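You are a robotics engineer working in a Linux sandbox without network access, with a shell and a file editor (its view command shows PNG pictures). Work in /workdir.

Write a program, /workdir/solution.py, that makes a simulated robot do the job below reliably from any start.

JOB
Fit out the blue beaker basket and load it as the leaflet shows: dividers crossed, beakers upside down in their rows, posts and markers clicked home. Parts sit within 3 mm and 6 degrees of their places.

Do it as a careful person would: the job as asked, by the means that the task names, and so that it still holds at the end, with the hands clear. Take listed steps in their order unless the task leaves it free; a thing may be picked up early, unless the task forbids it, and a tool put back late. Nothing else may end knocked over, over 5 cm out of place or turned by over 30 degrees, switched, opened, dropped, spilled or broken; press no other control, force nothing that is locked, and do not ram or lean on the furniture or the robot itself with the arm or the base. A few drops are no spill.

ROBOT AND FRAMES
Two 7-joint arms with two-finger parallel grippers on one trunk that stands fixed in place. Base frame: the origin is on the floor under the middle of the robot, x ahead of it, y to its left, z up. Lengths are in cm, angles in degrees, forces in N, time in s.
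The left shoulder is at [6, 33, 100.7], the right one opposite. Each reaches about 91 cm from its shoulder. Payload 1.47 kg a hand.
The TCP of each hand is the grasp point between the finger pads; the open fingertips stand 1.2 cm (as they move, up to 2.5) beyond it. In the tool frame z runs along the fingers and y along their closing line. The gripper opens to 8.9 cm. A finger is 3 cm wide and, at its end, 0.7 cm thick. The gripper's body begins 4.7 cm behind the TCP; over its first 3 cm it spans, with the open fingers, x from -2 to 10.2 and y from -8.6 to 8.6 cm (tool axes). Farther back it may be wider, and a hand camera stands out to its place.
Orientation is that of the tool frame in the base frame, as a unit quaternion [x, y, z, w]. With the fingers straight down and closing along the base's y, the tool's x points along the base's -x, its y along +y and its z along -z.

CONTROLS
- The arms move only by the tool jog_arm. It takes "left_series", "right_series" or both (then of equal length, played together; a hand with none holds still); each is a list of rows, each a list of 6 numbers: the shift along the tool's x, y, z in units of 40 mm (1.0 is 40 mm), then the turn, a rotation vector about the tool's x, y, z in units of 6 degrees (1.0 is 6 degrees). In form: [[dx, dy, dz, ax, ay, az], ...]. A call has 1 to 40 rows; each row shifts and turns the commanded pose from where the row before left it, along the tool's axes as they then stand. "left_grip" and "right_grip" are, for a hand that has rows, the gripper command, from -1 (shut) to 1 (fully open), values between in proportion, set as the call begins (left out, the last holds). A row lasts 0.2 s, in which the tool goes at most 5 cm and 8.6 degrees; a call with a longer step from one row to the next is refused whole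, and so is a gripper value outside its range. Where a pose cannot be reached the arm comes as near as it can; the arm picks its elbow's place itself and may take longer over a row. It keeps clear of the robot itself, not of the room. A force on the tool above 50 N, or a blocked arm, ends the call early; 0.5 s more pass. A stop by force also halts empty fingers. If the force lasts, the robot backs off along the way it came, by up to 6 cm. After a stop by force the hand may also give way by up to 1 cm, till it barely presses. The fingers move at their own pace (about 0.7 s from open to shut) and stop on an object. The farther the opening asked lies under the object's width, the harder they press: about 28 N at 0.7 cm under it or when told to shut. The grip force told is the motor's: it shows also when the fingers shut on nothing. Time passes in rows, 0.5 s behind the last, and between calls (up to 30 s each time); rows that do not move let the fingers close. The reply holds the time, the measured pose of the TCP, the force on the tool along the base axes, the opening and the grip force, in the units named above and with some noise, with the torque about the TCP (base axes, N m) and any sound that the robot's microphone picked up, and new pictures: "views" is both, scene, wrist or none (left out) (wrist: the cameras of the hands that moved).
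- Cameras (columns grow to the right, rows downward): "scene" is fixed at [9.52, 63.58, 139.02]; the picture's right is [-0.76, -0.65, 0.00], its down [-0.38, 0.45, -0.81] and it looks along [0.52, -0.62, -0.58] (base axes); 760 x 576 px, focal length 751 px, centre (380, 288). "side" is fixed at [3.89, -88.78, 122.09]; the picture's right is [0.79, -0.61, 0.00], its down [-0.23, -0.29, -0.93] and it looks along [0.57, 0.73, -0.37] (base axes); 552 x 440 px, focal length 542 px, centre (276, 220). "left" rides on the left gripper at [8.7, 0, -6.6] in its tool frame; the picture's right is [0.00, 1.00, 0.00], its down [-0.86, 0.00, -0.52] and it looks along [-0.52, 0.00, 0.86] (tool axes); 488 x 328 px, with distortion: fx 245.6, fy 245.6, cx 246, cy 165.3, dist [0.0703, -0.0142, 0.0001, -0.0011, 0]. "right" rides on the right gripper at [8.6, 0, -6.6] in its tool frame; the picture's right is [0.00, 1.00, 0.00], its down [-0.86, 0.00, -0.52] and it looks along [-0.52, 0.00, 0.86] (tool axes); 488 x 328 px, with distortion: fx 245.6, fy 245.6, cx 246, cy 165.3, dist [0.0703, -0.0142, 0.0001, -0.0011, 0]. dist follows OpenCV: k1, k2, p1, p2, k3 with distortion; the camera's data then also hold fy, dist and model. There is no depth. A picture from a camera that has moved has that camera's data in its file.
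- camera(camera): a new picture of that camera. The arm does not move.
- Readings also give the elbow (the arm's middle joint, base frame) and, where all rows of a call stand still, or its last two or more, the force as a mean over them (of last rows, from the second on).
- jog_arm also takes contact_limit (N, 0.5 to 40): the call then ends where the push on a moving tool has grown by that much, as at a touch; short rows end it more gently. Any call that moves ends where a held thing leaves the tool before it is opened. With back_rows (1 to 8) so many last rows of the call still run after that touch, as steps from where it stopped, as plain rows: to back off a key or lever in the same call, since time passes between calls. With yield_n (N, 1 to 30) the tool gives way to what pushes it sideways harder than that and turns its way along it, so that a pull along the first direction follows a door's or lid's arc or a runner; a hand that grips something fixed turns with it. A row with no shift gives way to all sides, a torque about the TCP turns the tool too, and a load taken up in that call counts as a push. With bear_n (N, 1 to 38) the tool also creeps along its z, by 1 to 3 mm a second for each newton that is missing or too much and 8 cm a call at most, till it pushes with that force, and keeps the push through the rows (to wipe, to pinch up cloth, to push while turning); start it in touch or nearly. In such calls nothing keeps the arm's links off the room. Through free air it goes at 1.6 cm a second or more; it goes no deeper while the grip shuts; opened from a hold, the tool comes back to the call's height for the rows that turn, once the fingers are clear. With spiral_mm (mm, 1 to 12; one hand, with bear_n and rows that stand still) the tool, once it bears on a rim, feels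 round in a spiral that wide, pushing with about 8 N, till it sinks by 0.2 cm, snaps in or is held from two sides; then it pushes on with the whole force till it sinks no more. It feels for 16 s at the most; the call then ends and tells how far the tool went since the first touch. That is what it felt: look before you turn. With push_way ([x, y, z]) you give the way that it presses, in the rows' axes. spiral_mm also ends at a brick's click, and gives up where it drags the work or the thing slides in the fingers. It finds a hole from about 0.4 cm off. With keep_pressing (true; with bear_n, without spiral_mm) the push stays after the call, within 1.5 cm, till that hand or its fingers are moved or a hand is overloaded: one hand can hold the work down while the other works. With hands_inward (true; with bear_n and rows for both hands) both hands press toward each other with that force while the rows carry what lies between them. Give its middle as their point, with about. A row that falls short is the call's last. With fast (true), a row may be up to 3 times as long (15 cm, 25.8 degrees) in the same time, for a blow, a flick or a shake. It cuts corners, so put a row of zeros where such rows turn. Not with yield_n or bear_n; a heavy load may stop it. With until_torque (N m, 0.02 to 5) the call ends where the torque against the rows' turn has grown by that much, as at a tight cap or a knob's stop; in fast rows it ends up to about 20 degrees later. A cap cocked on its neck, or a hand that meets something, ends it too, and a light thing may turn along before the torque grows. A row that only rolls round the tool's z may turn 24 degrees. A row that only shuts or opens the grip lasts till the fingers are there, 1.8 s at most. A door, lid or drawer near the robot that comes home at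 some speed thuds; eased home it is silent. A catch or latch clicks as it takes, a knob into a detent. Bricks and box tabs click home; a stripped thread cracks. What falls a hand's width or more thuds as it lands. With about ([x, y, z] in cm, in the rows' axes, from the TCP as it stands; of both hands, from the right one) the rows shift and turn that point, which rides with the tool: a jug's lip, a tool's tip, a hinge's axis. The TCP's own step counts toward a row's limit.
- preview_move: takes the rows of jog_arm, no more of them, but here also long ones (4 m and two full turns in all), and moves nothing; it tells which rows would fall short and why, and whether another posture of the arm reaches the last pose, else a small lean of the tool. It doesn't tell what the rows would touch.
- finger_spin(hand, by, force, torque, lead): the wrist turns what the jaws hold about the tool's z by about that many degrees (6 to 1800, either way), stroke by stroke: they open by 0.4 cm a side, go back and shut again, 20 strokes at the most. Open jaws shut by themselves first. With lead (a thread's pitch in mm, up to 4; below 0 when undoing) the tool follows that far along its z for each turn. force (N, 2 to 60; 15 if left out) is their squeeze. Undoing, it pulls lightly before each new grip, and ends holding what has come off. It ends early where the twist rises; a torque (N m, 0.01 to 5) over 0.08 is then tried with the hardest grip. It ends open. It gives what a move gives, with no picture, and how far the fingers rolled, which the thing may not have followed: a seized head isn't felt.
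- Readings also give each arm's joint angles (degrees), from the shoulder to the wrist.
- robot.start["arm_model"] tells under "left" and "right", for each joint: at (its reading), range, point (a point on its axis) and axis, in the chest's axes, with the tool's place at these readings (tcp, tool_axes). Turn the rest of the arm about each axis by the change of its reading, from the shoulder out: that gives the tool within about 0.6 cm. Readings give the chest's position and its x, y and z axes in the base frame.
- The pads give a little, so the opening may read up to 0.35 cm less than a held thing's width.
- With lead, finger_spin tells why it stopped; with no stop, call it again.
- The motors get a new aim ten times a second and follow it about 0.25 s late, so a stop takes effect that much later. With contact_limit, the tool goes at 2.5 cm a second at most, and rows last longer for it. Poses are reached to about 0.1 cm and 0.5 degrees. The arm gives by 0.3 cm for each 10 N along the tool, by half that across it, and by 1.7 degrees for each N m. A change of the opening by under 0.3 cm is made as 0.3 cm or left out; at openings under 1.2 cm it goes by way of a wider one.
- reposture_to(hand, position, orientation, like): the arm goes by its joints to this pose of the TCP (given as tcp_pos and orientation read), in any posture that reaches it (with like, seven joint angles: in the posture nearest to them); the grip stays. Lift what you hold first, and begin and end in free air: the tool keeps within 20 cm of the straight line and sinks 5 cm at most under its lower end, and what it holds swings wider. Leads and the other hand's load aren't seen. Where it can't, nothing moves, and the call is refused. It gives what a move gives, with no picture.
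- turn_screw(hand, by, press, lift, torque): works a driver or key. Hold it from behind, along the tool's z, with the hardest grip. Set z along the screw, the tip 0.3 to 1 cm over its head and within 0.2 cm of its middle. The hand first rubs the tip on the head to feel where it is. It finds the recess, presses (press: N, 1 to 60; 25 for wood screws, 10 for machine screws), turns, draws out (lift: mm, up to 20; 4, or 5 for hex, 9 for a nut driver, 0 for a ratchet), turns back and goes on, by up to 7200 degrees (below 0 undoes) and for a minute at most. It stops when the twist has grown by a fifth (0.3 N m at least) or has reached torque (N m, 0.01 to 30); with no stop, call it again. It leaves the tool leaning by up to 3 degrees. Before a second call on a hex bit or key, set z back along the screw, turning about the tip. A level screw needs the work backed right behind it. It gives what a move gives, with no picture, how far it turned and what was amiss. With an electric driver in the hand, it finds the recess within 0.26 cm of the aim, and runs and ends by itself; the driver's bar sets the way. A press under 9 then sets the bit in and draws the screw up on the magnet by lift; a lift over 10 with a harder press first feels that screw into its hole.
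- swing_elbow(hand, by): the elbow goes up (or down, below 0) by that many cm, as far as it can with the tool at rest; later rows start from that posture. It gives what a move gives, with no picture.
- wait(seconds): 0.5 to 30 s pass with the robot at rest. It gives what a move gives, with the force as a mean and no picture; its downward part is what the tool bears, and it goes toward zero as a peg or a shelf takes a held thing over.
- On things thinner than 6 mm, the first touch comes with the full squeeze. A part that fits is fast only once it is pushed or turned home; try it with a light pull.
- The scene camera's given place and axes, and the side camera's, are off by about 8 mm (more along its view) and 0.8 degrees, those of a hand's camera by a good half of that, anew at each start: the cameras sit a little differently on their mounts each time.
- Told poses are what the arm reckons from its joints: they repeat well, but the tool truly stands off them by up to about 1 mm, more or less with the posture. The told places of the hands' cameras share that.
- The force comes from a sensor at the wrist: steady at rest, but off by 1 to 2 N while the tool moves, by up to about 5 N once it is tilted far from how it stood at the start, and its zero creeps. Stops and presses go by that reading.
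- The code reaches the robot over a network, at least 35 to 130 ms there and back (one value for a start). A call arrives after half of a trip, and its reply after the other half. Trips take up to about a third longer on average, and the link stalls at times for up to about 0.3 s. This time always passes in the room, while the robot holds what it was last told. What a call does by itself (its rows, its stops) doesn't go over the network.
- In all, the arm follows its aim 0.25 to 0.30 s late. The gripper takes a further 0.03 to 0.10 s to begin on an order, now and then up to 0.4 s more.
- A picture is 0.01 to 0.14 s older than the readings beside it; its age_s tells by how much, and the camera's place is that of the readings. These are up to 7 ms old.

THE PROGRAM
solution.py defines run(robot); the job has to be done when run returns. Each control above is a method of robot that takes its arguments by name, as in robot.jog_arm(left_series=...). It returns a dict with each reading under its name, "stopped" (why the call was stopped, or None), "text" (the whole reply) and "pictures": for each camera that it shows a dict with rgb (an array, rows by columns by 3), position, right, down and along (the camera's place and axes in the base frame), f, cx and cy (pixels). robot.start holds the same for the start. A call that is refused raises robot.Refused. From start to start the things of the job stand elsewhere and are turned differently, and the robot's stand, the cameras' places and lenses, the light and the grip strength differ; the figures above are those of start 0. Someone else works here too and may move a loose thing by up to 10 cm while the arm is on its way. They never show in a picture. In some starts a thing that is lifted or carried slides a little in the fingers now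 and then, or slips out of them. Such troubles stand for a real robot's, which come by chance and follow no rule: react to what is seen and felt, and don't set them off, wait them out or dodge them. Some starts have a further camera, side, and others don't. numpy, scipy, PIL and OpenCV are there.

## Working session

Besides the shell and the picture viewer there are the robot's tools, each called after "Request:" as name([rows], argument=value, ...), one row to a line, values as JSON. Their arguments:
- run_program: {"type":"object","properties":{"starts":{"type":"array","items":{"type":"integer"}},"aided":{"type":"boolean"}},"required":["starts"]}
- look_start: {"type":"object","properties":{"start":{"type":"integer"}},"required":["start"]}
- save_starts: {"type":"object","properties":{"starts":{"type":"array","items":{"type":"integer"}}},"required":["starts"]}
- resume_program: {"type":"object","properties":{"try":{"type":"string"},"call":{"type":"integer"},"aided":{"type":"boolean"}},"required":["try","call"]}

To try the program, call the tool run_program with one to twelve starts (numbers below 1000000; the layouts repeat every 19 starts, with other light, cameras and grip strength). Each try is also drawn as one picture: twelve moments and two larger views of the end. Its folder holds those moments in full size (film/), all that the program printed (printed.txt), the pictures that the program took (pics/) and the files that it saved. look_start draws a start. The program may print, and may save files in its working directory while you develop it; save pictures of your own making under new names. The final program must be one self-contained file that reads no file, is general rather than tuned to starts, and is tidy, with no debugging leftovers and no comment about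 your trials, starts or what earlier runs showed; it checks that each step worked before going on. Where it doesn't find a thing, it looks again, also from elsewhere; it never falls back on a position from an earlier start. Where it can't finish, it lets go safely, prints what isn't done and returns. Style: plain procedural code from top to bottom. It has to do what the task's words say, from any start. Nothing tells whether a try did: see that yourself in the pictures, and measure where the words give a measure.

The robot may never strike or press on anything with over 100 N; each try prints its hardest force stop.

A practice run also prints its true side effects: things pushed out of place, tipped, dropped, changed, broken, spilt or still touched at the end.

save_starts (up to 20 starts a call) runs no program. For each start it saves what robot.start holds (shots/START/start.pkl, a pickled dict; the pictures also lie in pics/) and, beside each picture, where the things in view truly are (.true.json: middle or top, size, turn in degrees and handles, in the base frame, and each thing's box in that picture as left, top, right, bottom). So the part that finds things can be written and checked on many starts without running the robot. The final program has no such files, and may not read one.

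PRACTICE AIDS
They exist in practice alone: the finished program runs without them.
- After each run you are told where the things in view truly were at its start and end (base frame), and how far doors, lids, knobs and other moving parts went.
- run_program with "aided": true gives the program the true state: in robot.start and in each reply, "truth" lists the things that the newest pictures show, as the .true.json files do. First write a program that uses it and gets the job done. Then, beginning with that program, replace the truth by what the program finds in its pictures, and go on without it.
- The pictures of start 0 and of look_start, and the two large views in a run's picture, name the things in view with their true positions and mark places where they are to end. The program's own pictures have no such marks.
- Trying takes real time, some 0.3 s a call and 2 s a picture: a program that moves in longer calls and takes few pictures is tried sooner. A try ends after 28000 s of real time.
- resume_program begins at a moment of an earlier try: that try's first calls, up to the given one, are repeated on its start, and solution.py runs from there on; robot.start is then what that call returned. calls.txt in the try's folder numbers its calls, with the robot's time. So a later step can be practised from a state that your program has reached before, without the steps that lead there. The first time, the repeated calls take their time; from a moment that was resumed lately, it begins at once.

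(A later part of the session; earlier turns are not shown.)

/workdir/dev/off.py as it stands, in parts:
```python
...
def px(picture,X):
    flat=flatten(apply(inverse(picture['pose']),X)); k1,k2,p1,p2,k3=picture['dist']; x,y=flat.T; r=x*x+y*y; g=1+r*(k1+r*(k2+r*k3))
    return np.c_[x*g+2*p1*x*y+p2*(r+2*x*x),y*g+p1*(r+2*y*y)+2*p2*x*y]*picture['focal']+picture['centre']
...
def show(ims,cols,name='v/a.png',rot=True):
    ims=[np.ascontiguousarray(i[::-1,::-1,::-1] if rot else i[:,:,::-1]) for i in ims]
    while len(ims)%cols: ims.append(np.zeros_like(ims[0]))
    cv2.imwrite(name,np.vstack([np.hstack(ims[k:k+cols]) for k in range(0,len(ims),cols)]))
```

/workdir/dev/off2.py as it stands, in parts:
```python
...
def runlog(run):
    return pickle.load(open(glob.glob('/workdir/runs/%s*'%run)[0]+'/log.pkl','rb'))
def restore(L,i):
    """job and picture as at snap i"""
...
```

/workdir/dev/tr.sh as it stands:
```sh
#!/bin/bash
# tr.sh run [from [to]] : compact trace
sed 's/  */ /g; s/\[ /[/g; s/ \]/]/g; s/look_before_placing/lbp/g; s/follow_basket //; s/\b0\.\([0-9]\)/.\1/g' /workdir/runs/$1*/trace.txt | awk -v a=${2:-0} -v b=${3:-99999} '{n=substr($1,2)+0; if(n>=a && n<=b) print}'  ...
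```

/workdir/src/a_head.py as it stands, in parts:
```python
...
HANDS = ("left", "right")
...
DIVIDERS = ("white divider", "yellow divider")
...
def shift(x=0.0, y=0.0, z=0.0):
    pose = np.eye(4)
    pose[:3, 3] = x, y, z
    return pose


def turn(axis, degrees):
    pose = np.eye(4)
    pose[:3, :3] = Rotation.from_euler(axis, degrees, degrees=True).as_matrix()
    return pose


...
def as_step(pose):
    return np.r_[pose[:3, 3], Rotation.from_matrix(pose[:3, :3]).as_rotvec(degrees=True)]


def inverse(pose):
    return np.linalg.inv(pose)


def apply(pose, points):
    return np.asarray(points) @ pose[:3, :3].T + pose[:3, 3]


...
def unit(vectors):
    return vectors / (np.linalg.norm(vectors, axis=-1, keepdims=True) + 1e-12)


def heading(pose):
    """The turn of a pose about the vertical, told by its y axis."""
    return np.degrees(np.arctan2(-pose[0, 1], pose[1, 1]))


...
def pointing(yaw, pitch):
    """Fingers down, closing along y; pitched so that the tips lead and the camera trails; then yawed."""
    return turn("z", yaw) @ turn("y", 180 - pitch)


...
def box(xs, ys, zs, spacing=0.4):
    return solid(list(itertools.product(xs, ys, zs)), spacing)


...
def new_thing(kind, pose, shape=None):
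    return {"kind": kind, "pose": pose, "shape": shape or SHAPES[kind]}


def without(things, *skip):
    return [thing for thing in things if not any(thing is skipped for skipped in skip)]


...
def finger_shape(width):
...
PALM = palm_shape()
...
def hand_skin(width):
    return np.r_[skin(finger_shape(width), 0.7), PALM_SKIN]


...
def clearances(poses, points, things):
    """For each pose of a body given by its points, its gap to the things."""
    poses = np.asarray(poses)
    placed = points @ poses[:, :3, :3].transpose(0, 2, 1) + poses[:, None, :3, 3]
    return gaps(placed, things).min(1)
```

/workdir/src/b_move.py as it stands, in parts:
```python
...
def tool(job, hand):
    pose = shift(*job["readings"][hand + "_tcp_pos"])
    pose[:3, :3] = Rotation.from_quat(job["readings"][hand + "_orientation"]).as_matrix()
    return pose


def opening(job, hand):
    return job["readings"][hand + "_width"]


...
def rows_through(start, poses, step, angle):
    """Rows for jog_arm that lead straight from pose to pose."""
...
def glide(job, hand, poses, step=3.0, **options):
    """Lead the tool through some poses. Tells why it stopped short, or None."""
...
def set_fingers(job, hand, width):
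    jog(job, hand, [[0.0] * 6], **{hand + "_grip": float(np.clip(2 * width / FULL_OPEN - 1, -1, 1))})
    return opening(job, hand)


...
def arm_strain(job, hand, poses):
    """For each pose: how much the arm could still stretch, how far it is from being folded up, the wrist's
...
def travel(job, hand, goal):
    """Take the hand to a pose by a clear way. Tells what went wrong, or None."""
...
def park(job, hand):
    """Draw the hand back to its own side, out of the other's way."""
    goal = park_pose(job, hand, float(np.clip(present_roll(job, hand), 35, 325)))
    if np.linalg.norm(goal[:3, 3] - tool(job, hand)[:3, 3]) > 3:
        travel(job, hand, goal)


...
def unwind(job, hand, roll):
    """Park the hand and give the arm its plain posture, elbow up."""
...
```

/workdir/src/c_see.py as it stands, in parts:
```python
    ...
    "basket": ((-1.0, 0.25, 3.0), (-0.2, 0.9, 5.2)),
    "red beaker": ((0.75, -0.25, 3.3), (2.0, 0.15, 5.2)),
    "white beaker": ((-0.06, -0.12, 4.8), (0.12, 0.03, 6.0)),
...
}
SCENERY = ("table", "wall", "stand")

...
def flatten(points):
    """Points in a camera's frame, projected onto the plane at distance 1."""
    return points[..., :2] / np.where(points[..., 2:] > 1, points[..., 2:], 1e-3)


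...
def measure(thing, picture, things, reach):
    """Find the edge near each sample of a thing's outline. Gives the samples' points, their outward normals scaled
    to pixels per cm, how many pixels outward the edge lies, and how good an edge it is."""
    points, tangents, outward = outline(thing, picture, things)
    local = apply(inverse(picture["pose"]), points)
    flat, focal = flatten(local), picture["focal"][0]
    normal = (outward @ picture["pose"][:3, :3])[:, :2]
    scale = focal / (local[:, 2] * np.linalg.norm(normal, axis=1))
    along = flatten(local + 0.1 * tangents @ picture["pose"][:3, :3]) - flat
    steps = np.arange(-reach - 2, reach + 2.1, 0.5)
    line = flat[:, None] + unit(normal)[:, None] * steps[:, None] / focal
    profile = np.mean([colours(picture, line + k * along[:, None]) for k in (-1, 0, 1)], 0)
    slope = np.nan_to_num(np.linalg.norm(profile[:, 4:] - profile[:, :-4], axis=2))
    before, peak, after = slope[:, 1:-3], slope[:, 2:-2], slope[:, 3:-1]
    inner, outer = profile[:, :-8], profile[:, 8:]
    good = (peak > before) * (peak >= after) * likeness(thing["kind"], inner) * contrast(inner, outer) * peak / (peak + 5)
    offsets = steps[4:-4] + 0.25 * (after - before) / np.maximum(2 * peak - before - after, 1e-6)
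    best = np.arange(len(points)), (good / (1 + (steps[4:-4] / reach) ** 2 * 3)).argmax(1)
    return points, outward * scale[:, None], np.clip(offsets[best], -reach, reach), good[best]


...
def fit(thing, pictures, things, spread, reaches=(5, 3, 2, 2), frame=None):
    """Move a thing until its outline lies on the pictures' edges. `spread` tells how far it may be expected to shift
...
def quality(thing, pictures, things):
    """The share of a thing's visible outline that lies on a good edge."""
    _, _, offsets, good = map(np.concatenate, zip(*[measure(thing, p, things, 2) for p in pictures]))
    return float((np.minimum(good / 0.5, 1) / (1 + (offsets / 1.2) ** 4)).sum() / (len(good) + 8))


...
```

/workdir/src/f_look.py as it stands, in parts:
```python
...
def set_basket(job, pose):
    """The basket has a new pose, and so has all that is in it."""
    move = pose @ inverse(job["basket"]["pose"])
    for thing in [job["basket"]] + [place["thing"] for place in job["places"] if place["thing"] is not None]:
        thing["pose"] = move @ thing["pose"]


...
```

View /workdir/v/a.png

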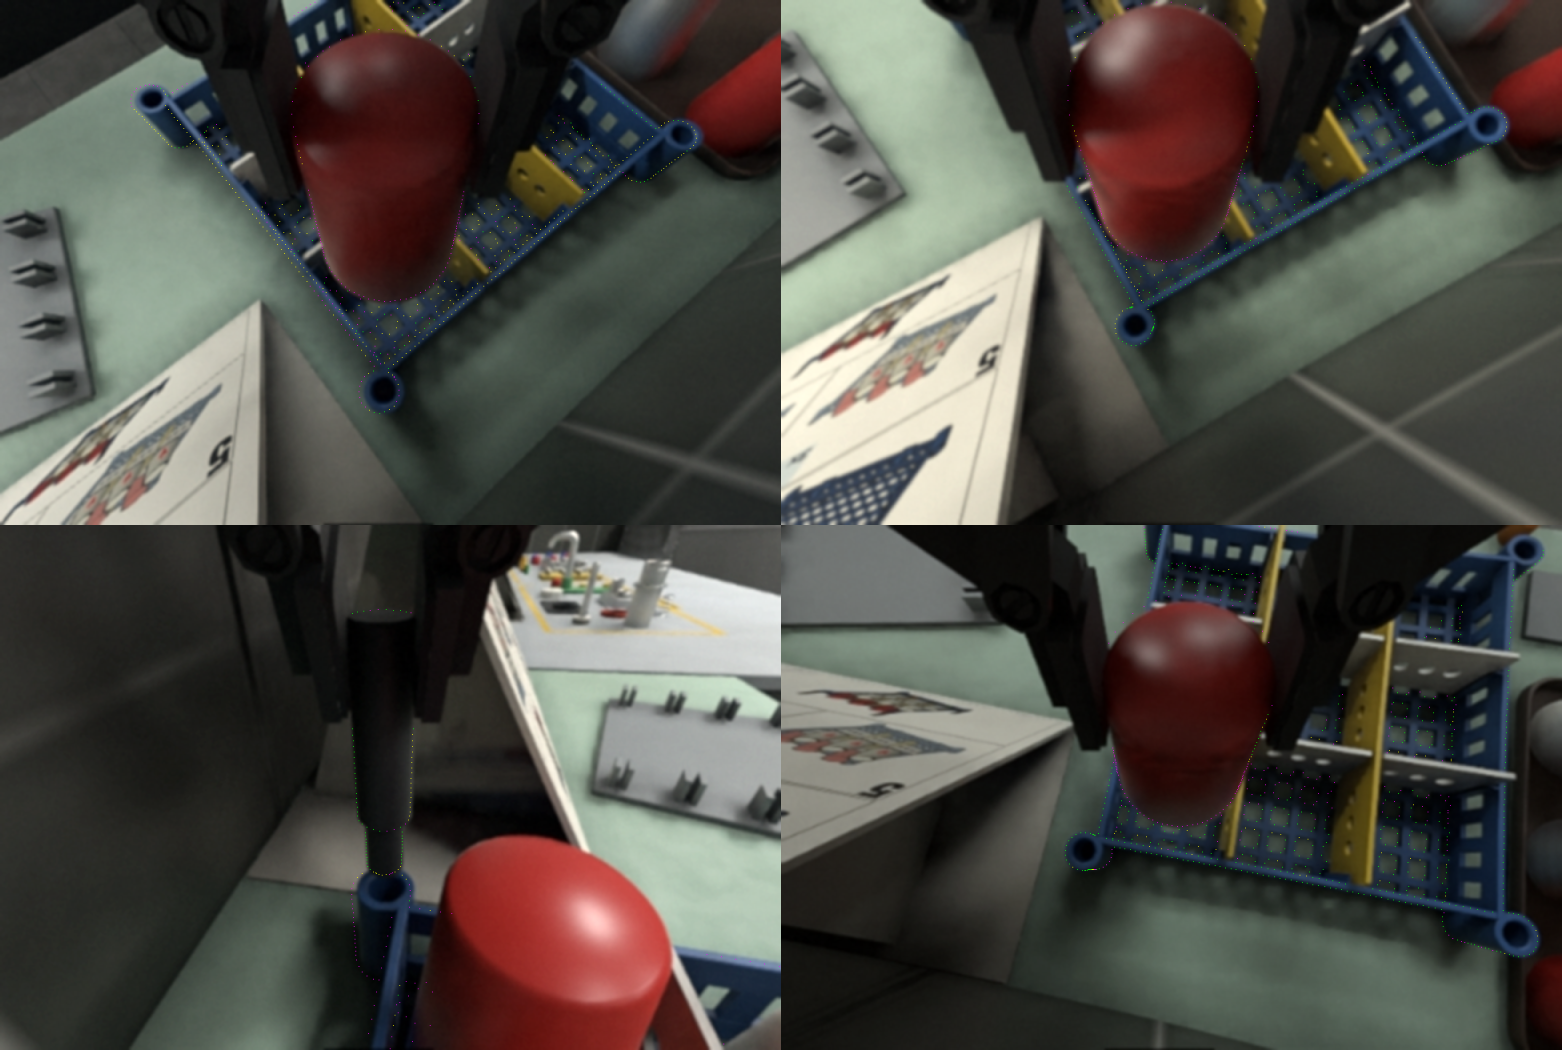

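```bash
cd /workdir && python - <<'EOF'
p='src/c_see.py'; s=open(p).read()
s=s.replace('''    flat, focal = flatten(local), picture["focal"][0]
''','''    flat, focal = flatten(local), np.minimum(picture["focal"][0], FINEST * local[:, 2])
''')
s=s.replace('''unit(normal)[:, None] * steps[:, None] / focal''','''(unit(normal) / focal[:, None])[:, None] * steps[:, None]''')
s=s.replace('''to pixels per cm, how many pixels outward the edge lies, and how good an edge it is."""''','''to pixels per cm, how many pixels outward the edge lies, and how good an edge it is. Near things are read
    in coarser pixels, FINEST to a cm."""''')
s=s.replace('''SCENERY = (''','''FINEST = 13.0
SCENERY = (''')
s=s.replace('"red beaker": ((0.75,','"red beaker": ((0.42,')
open(p,'w').write(s)
EOF
cat > dev/u2.py <<'EOF'
exec(open('dev/off2.py').read())
rng=np.random.default_rng(0); R={}; M=[]; G=[]
for run in ('008_start19','008_start20','008_start24','008_start35'):
    L=runlog(run)
    for i,e in enumerate(L[2]):
        if e['who']!='look_before_placing': continue
        job,p=restore(L,i); h=e['camera']; th=job['held'][h]; B=job['basket']; others=without(job['things'],B)
        def fb():
            b=dict(B); m=fit(b,[p],others,(0.5,0.5,0,0,0,1),(6,4,2,2)); r=quality(new_thing('basket',b['pose'],b['shape'][24:]),[p],others); return b['pose'],m,r
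        good,m,r=fb(); G.append((m,r)); set_basket(job,good)
        if th['kind'] not in DIVIDERS:
            t=dict(th); rest=without(job['things'],th); q=fit(t,[p],rest,(0.3,0.03,0.5,0.3,2.0,0.3),(10,6,3,2),tool(job,h))
            f=tool(job,h); R.setdefault(th['kind'],[]).append(np.r_[q,as_step(inverse(f)@t['pose']@inverse(th['pose'])@f)[[0,2,4]],(t['pose']-th['pose'])[:2,3]])
        for k in range(3):
            a=rng.uniform(0,6.3); d=rng.uniform(.5,8); set_basket(job,shift(d*np.cos(a),d*np.sin(a))@good@turn('z',rng.normal()*2))
            po,m,r=fb(); M.append((np.linalg.norm(po[:2,3]-good[:2,3]),m,r))
for k,v in R.items(): v=np.array(v); print(k,len(v),'min q %.2f'%v[:,0].min(),'mean',v.mean(0)[:4],'sd',v.std(0)[1:],'max xy %.2f'%np.abs(v[:,4:]).max())
G=np.array(G); M=np.array(M); print('true',np.sort(G[:,0])[:8],np.sort(G[:,1])[:8]); W=M[M[:,0]>.5]; print('false',len(W),np.sort(W[:,1])[-10:],np.sort(W[:,2])[-10:]); print(W[np.argsort(-W[:,2])[:6]])
EOF
python dev/u2.py
```

```text
red beaker 12 min q 0.57 mean [ 0.75  0.09 -0.01 -0.42] sd [0.04 0.08 0.68 0.08 0.07] max xy 0.24
white beaker 12 min q 0.53 mean [ 0.72  0.1  -0.07 -0.28] sd [0.06 0.05 0.47 0.05 0.07] max xy 0.16
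steel beaker 12 min q 0.75 mean [ 0.83  0.07 -0.01 -0.14] sd [0.03 0.11 0.2  0.04 0.04] max xy 0.09
post 14 min q 0.73 mean [ 0.79  0.01 -0.04  0.68] sd [0.07 0.07 0.32 0.06 0.12] max xy 0.25
orange marker 2 min q 0.81 mean [ 0.82 -0.01  0.01  0.04] sd [0.02 0.04 0.05 0.03 0.01] max xy 0.04
green marker 2 min q 0.80 mean [ 0.81 -0.08  0.07 -0.2 ] sd [0.01 0.03 0.01 0.01 0.  ] max xy 0.11
true [0.44 0.45 0.45 0.48 0.48 0.49 0.56 0.57] [0.48 0.5  0.5  0.52 0.53 0.62 0.63 0.64]
false 209 [0.5  0.51 0.52 0.53 0.53 0.56 0.58 0.58 0.64 0.73] [0.4  0.41 0.41 0.42 0.46 0.48 0.49 0.55 0.55 0.58]
[[7.43 0.36 0.58]
 [1.33 0.32 0.55]
 [1.1  0.47 0.55]
 [2.   0.56 0.49]
 [2.   0.73 0.48]
 [1.95 0.51 0.46]]
```

```bash
cd /workdir && cat > dev/u3.py <<'EOF'
exec(open('dev/off2.py').read())
def wire(im,p,pose,parts,S,col=(255,0,255)):
    for part in parts:
        P=apply(pose,part['edges'][:,0]); 
        for u,v in (px(p,P)+.5)*S-.5: 
            if np.isfinite(u) and abs(u)<1e4 and abs(v)<1e4: cv2.circle(im,(int(round(u)),int(round(v))),0,col,-1)
def crop(im,p,X,S,w,h):
    u,v=(px(p,np.array([X]))[0]*S).astype(int); im=cv2.copyMakeBorder(im,h,h,w,w,0); return im[v+h-h//2:v+h+h//2,u+w-w//2:u+w+w//2]
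if __name__=='__main__':
    L=runlog('008_start35'); job,p=restore(L,11)
    D=[t for t in job['things'] if t['kind'] in DIVIDERS]
    R=shift(*np.mean([t['pose'][:3,3] for t in D],0)-(0,0,.6))@turn('z',heading(D[0]['pose']))
    parts=[box((-10,10),(-7.5,7.5),(0,.6),.2)]+[box((x-.6,x+.6),(y+k*.2,y+k*.5),(.6,2.4),.15) for x in (-8,8) for y in (-6,-2,2,6) for k in (-1,1)]
    ims=[]
    for i in (len(L[2])-6,len(L[2])-5):
        j,p=restore(L,i); S=5
        im=cv2.resize(np.clip(p['rgb'],0,255).astype(np.uint8),None,fx=S,fy=S,interpolation=cv2.INTER_CUBIC); wire(im,p,R,parts,S)
        ims.append(crop(im,p,R[:3,3],S,800,760))
    show(ims,2)
EOF
python dev/u3.py
```

```text
(no output)
```

View /workdir/v/a.png

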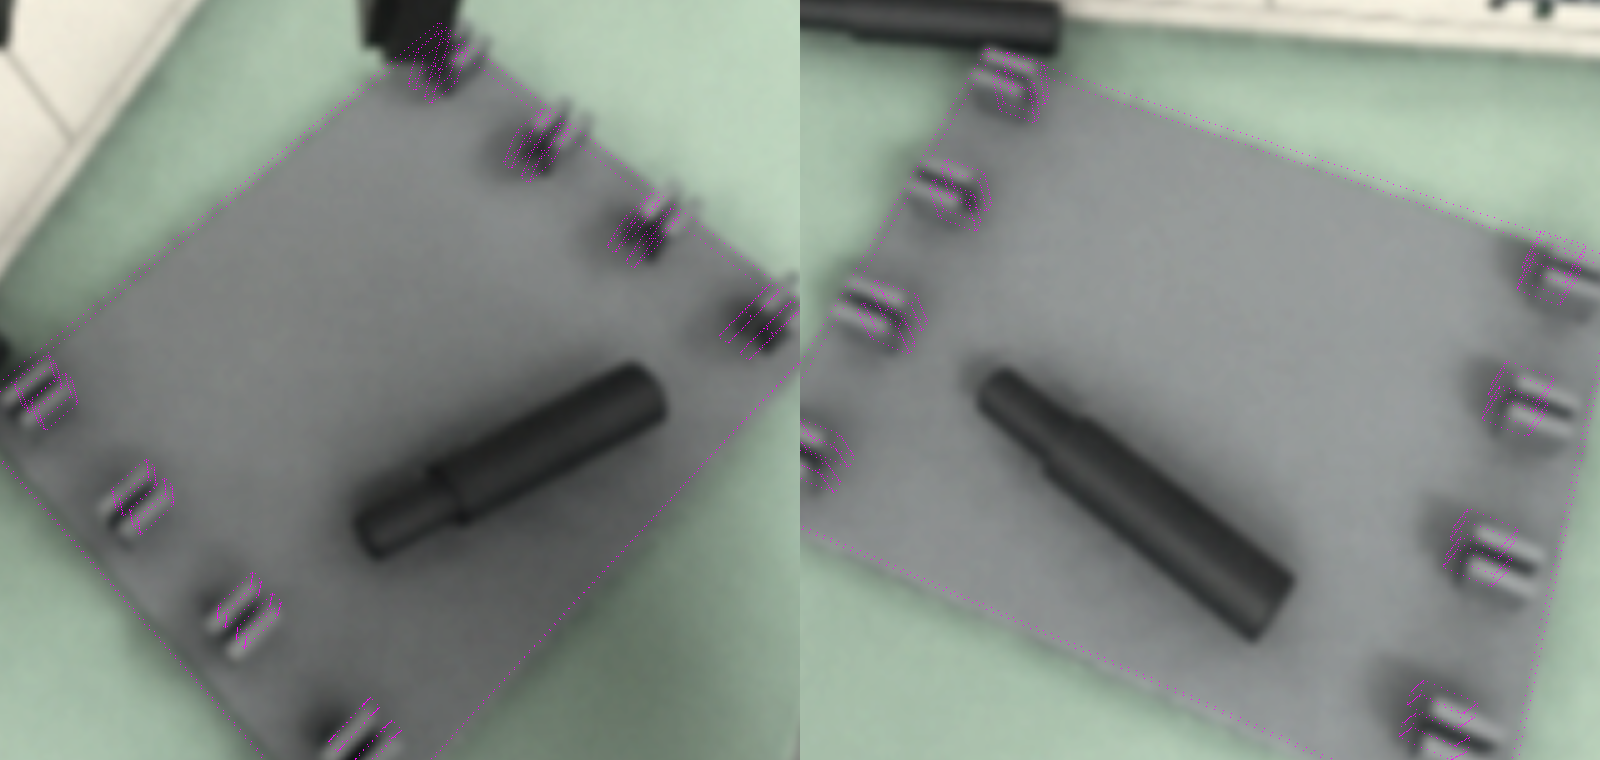

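```bash
cd /workdir && cat > dev/e4.py <<'EOF'
def run(robot):
    job = {"robot": robot, "readings": dict(robot.start), "heard": "", "balance": {}, "things": [], "held": dict.fromkeys(HANDS), "level": 74}
    job["aim"] = {hand: tool(job, hand) for hand in HANDS}
    job["shoulder"] = {hand: np.add(robot.start["chest position"], robot.start["arm_model"][hand]["point"][1]) for hand in HANDS}
    unwind(job, "left", 50); unwind(job, "right", 300)
    P = np.array([48, 0, 93.])
    def gap():
        return clearances([tool(job, 'left')], hand_skin(opening(job, 'left')), [new_thing('hand', tool(job, 'right'), PALM + finger_shape(opening(job, 'right')))])[0]
    for name, A, B in (('roll0', turn('x', 45) @ pointing(0, 0), turn('x', -45) @ pointing(0, 0)),
                       ('pitch-', pointing(-90, -45), pointing(90, -45)),
                       ('mixed', turn('x', 45) @ pointing(180, 0), pointing(90, -45)),
                       ('roll180', turn('x', 45) @ pointing(180, 0), turn('x', -45) @ pointing(180, 0))):
        set_fingers(job, 'right', 2); set_fingers(job, 'left', 3)
        A = shift(*P) @ A @ shift(z=-2.4); B = shift(*P) @ B @ shift(z=-2.4)
        print(name, np.round(arm_strain(job, 'right', [A]), 0).ravel(), np.round(arm_strain(job, 'left', [B]), 0).ravel(), travel(job, 'right', A), travel(job, 'left', B @ shift(z=-12)))
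        for d in (9, 6, 4, 3, 2):
            txt = robot.preview_move(left_series=rows_through(job['aim']['left'], [B @ shift(z=-d)], 60, 60))['text']
            r = glide(job, 'left', [B @ shift(z=-d)], 0.5, contact_limit=4)
            print('  ', d, txt[:130], r and r[:80], as_step(inverse(B) @ tool(job, 'left')).round(1)[:3], 'gap %.1f' % gap())
            if r or 'short' in txt: break
        print('   J', job['readings']['right_joint angles'], job['readings']['left_joint angles'])
        glide(job, 'left', [B @ shift(z=-12)]); park(job, 'left'); park(job, 'right')
EOF
cat src/a_head.py src/b_move.py dev/e4.py > solution.py
```

```text
(no output)
```

Request:
run_program(starts=[0], aided=true)

```text
start 0: the program ran to its end; ended at 115 s after 90 calls; force stops 0; side effects: none; picture: runs/009_start0/film.png
truly, at the start (base frame, cm): beaker basket middle [61.8, -5.0, 76.2], turned -90.0 degrees; yellow divider middle [57.8, -38.5, 77.3], turned -85.0 degrees; white divider middle [53.9, -38.9, 77.3], turned -85.0 degrees; yellow divider middle [49.9, -39.2, 77.3], turned -85.0 degrees; white divider middle [45.9, -39.6, 77.3], turned -85.0 degrees; red beaker middle [66.9, 24.0, 79.2], turned 90.0 degrees; red beaker middle [57.7, 32.5, 79.2], turned 90.0 degrees; red beaker middle [76.0, 15.4, 79.2], turned 90.0 degrees; white beaker middle [57.6, 15.5, 78.7], turned 90.0 degrees; white beaker middle [76.1, 32.4, 78.7], turned 90.0 degrees; white beaker middle [66.9, 32.5, 78.7], turned 90.0 degrees; steel beaker middle [76.1, 23.9, 78.2], turned 90.0 degrees; steel beaker middle [66.8, 15.5, 78.2], turned 90.0 degrees; steel beaker middle [57.7, 24.0, 78.2], turned 90.0 degrees; stacking post middle [47.5, 35.2, 79.1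], turned 85.0 degrees; stacking post middle [47.1, 31.0, 79.1], turned 85.0 degrees
truly, at the end (base frame, cm): beaker basket middle [61.8, -5.0, 76.2], turned -90.0 degrees; yellow divider middle [57.8, -38.5, 77.3], turned -85.0 degrees; white divider middle [53.9, -38.9, 77.3], turned -85.0 degrees; yellow divider middle [49.9, -39.2, 77.3], turned -85.0 degrees; white divider middle [45.9, -39.6, 77.3], turned -85.0 degrees; red beaker middle [66.9, 24.0, 79.2], turned 90.0 degrees; red beaker middle [57.7, 32.5, 79.2], turned 90.0 degrees; red beaker middle [76.0, 15.4, 79.2], turned 90.0 degrees; white beaker middle [57.6, 15.5, 78.7], turned 90.0 degrees; white beaker middle [76.1, 32.4, 78.7], turned 90.0 degrees; white beaker middle [66.9, 32.5, 78.7], turned 90.0 degrees; steel beaker middle [76.1, 23.9, 78.2], turned 90.0 degrees; steel beaker middle [66.8, 15.5, 78.2], turned 90.0 degrees; steel beaker middle [57.7, 24.0, 78.2], turned 90.0 degrees; stacking post middle [47.5, 35.2, 79.1], turned 85.0 degrees; stacking post middle [47.1, 31.0, 79.1], turned 85.0 degrees
roll0 [ 27.  23.  18. 342.] [ 27.  23. -18.  18.] None None
   9 every row is in reach None [-0.  0. -9.] gap 3.0
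   6 every row is in reach None [-0. -0. -6.] gap 3.0
   4 every row is in reach None [ 0.   0.  -3.9] gap 2.0
   3 every row is in reach None [ 0.  0. -3.] gap 1.1
   2 every row is in reach None [-0.   0.  -2.1] gap 0.4
   J [122.3, -27.4, -92.2, 130.4, 25.7, 30.3, -175.5] [116.3, -39.8, -86.4, 131.6, 2.1, 29.9, -158.4]
pitch- [ 27.  23.  18. 252.] [ 27.  23. -18. 108.] None None
   9 every row is in reach None [-0.  0. -9.] gap 3.0
   6 every row is in reach None [-0.  0. -6.] gap 2.3
   4 every row is in reach None [-0.1  0.  -4. ] gap 0.6
   3 every row is in reach None [-0. -0. -3.] gap -0.3
   2 every row is in reach None [ 0.  -0.1 -2. ] gap -1.1
   J [49.2, 3.6, -25.7, 126.4, 61.8, 49.2, -108.4] [58.2, 1.0, -36.3, 126.8, 59.2, 50.4, -106.9]
mixed [ 27.  23.  18. 162.] [ 27.  23. -18. 108.] None None
   9 every row is in reach None [ 0.  -0.1 -9. ] gap 3.0
   6 every row is in reach None [ 0. -0. -6.] gap 3.0
   4 every row is in reach None [-0.  -0.1 -4. ] gap 2.2
   3 every row is in reach None [ 0. -0. -3.] gap 1.3
   2 every row is in reach None [ 0.  -0.1 -2. ] gap 0.3
   J [25.2, 3.1, -1.2, 126.7, 60.7, 47.7, -17.9] [59.1, 1.1, -37.5, 126.7, 59.6, 50.8, -107.3]
roll180 [ 27.  23.  18. 162.] [ 27.  23. -18. 198.] None None
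   9 every row is in reach None [ 0.1 -0.  -8.9] gap 3.0
   6 every row is in reach None [ 0. -0. -6.] gap 3.0
   4 every row is in reach None [ 0.  0. -4.] gap 2.1
   3 every row is in reach None [ 0.1 -0.1 -3. ] gap 1.1
   2 every row is in reach None [ 0.  -0.  -2.1] gap 0.4
   J [25.9, 3.2, -2.1, 126.6, 60.4, 48.2, -17.5] [29.7, 0.8, -8.1, 126.7, 58.7, 50.7, -16.8]
```

```bash
cd /workdir && for r in 20 24; do echo == $r; dev/tr.sh 008_start$r | sed -n '/PLAN post/,$p' | grep -E "PLAN|lead|click_home|SEAT|went|TROUBLE" | sed 's/ T \[.*//; s/ cost.*//' | cut -c1-150; done; grep -h "SEAT False" runs/008*/trace.txt | cut -c1-80
```

```text
== 20
[288 459s] PLAN post left pitch 25 yaw -60->-60
[302 482s] glide lead l 10 STOP err [.01 -.08 1.96 .44 .35 -.02] F [1. -.4 1.4]
[303 501s] ! jog_arm {'the left tool went since the first touch': '[-.61, .12, -.15]'}
[304 504s] glide click_home l 28 err [.1 -.01 1.17 -.51 -.7 -.19] F [-2.9 -3.8 23.9]
[304 504s] SEAT True off [-.36 -.15 -1.35] F [-2.9 -3.8 23.9] ['snap']
[307 508s] PLAN post left pitch 0 yaw -70->-80
[321 529s] glide lead l 10 err [-0. -.02 -.02 .26 .09 -.17] F [1.3 1.8 .7]
[322 533s] glide click_home l 28 err [.11 -.12 1.47 -.05 -.1 -.42] F [-6.1 1.2 21.4]
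[322 533s] SEAT True off [.12 -.12 -.83] F [-6.1 1.2 21.4] ['snap']
[325 537s] PLAN post left pitch 0 yaw -70->-120
[338 557s] glide lead l 10 err [-.06 -.01 -.04 .11 .13 -.14] F [.8 .1 .3]
[339 560s] glide click_home l 28 err [.08 -.09 1.4 -.51 .3 -.14] F [-4.1 3.7 22.3]
[339 560s] SEAT True off [.03 -.17 -.9] F [-4.1 3.7 22.3] ['snap']
[342 564s] PLAN post left pitch 0 yaw -70->-101
[355 584s] glide lead l 10 err [-.05 .01 .12 .13 .06 -.01] F [2.8 -.8 .5]
[356 587s] glide click_home l 28 err [.03 -.11 1.18 .05 -.01 -.17] F [-5.1 -.4 24.7]
[356 587s] SEAT True off [.03 -.1 -1.12] F [-5.1 -.4 24.7] ['snap']
[359 591s] PLAN orange marker right pitch 0 yaw 10->0
[375 628s] glide lead r 10 err [.02 -.01 .01 .27 .18 .06] F [-.1 -.3 -.2]
[376 632s] glide click_home r 28 STOP err [.15 -.04 1.17 -.07 -.97 -.62] F [.4 .1 .1]
[376 632s] SEAT True off [.21 -.05 -1.12] F [.4 .1 .1] ['snap']
[378 635s] PLAN green marker right pitch 10 yaw 20->0
[393 675s] glide lead r 10 err [.13 -.04 -.01 -.29 -.28 .12] F [0. -.2 0.]
[394 679s] glide click_home r 28 STOP err [.25 .03 1.78 -.05 -.62 -.09] F [.2 .2 .6]
[394 679s] SEAT True off [.29 .02 -.51] F [.2 .2 .6] ['snap']
== 24
[295 488s] PLAN post right pitch -10 yaw 100->72
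[312 519s] glide lead r 10 err [-.05 -.07 .01 -.09 .04 -.35] F [-.3 0. -.4]
[313 522s] glide click_home r 28 STOP err [-.02 -.05 1.95 0. .1 -.35] F [-.4 .1 -6.6]
[313 522s] SEAT True off [-.04 -.05 -.35] F [-.4 .1 -6.6] ['snap']
[316 526s] PLAN post left pitch 0 yaw 110->102
[332 552s] glide lead l 10 err [-.12 .02 -.12 .22 .3 -.05] F [2.3 1.1 -.7]
[333 555s] glide click_home l 28 err [.04 -.19 1.59 -.36 -.41 -.05] F [-1.9 2.6 18.9]
[333 555s] SEAT True off [.1 -.25 -.71] F [-1.9 2.6 18.9] ['snap']
[336 559s] PLAN post left pitch 0 yaw 110->61
[349 579s] glide lead l 10 err [-.23 .07 .03 -.29 .34 -.24] F [0. .5 .2]
[350 582s] glide click_home l 28 err [-.19 -.17 1.72 -.78 .04 -.08] F [-4. 6.2 22.4]
[350 582s] SEAT True off [-.19 -.3 -.57] F [-4. 6.2 22.4] ['snap']
[353 586s] PLAN post left pitch 0 yaw 110->72
[366 605s] glide lead l 10 err [-.05 .04 -.02 -.3 .28 .18] F [2. -1.4 .6]
[367 609s] glide click_home l 28 err [-.01 -.13 1.01 -.01 .07 -.14] F [-5.9 3.5 23.5]
[367 609s] SEAT True off [-.02 -.13 -1.29] F [-5.9 3.5 23.5] ['snap']
[370 612s] PLAN orange marker left pitch 5 yaw 10->1
[385 644s] glide lead l 10 err [-.06 .1 -.04 -.07 .22 -.18] F [.8 -1.6 .1]
[386 647s] glide click_home l 28 STOP err [.04 .11 1.97 -.2 -.24 .27] F [1.2 -.2 1.]
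[386 647s] SEAT True off [.05 .1 -.33] F [1.2 -.2 1.] ['snap']
[388 649s] PLAN green marker left pitch 5 yaw 20->2
[403 682s] glide lead l 10 STOP err [.04 -.05 .44 .35 -.01 -.27] F [-.1 .9 .6]
[404 685s] glide click_home l 28 err [.1 0. .91 -.01 .11 .23] F [-4. 8. 20.]
[404 685s] SEAT True off [.13 -.03 -.95] F [-4. 8. 20.] ['snap']
[110 167s]  SEAT False off [0.02 0.24 3.99] F [-0.3 -0.5  0.4] []
[133 200s]  SEAT False off [-0.06 -0.16  3.73] F [-0.5 -1.   0.5] []
```

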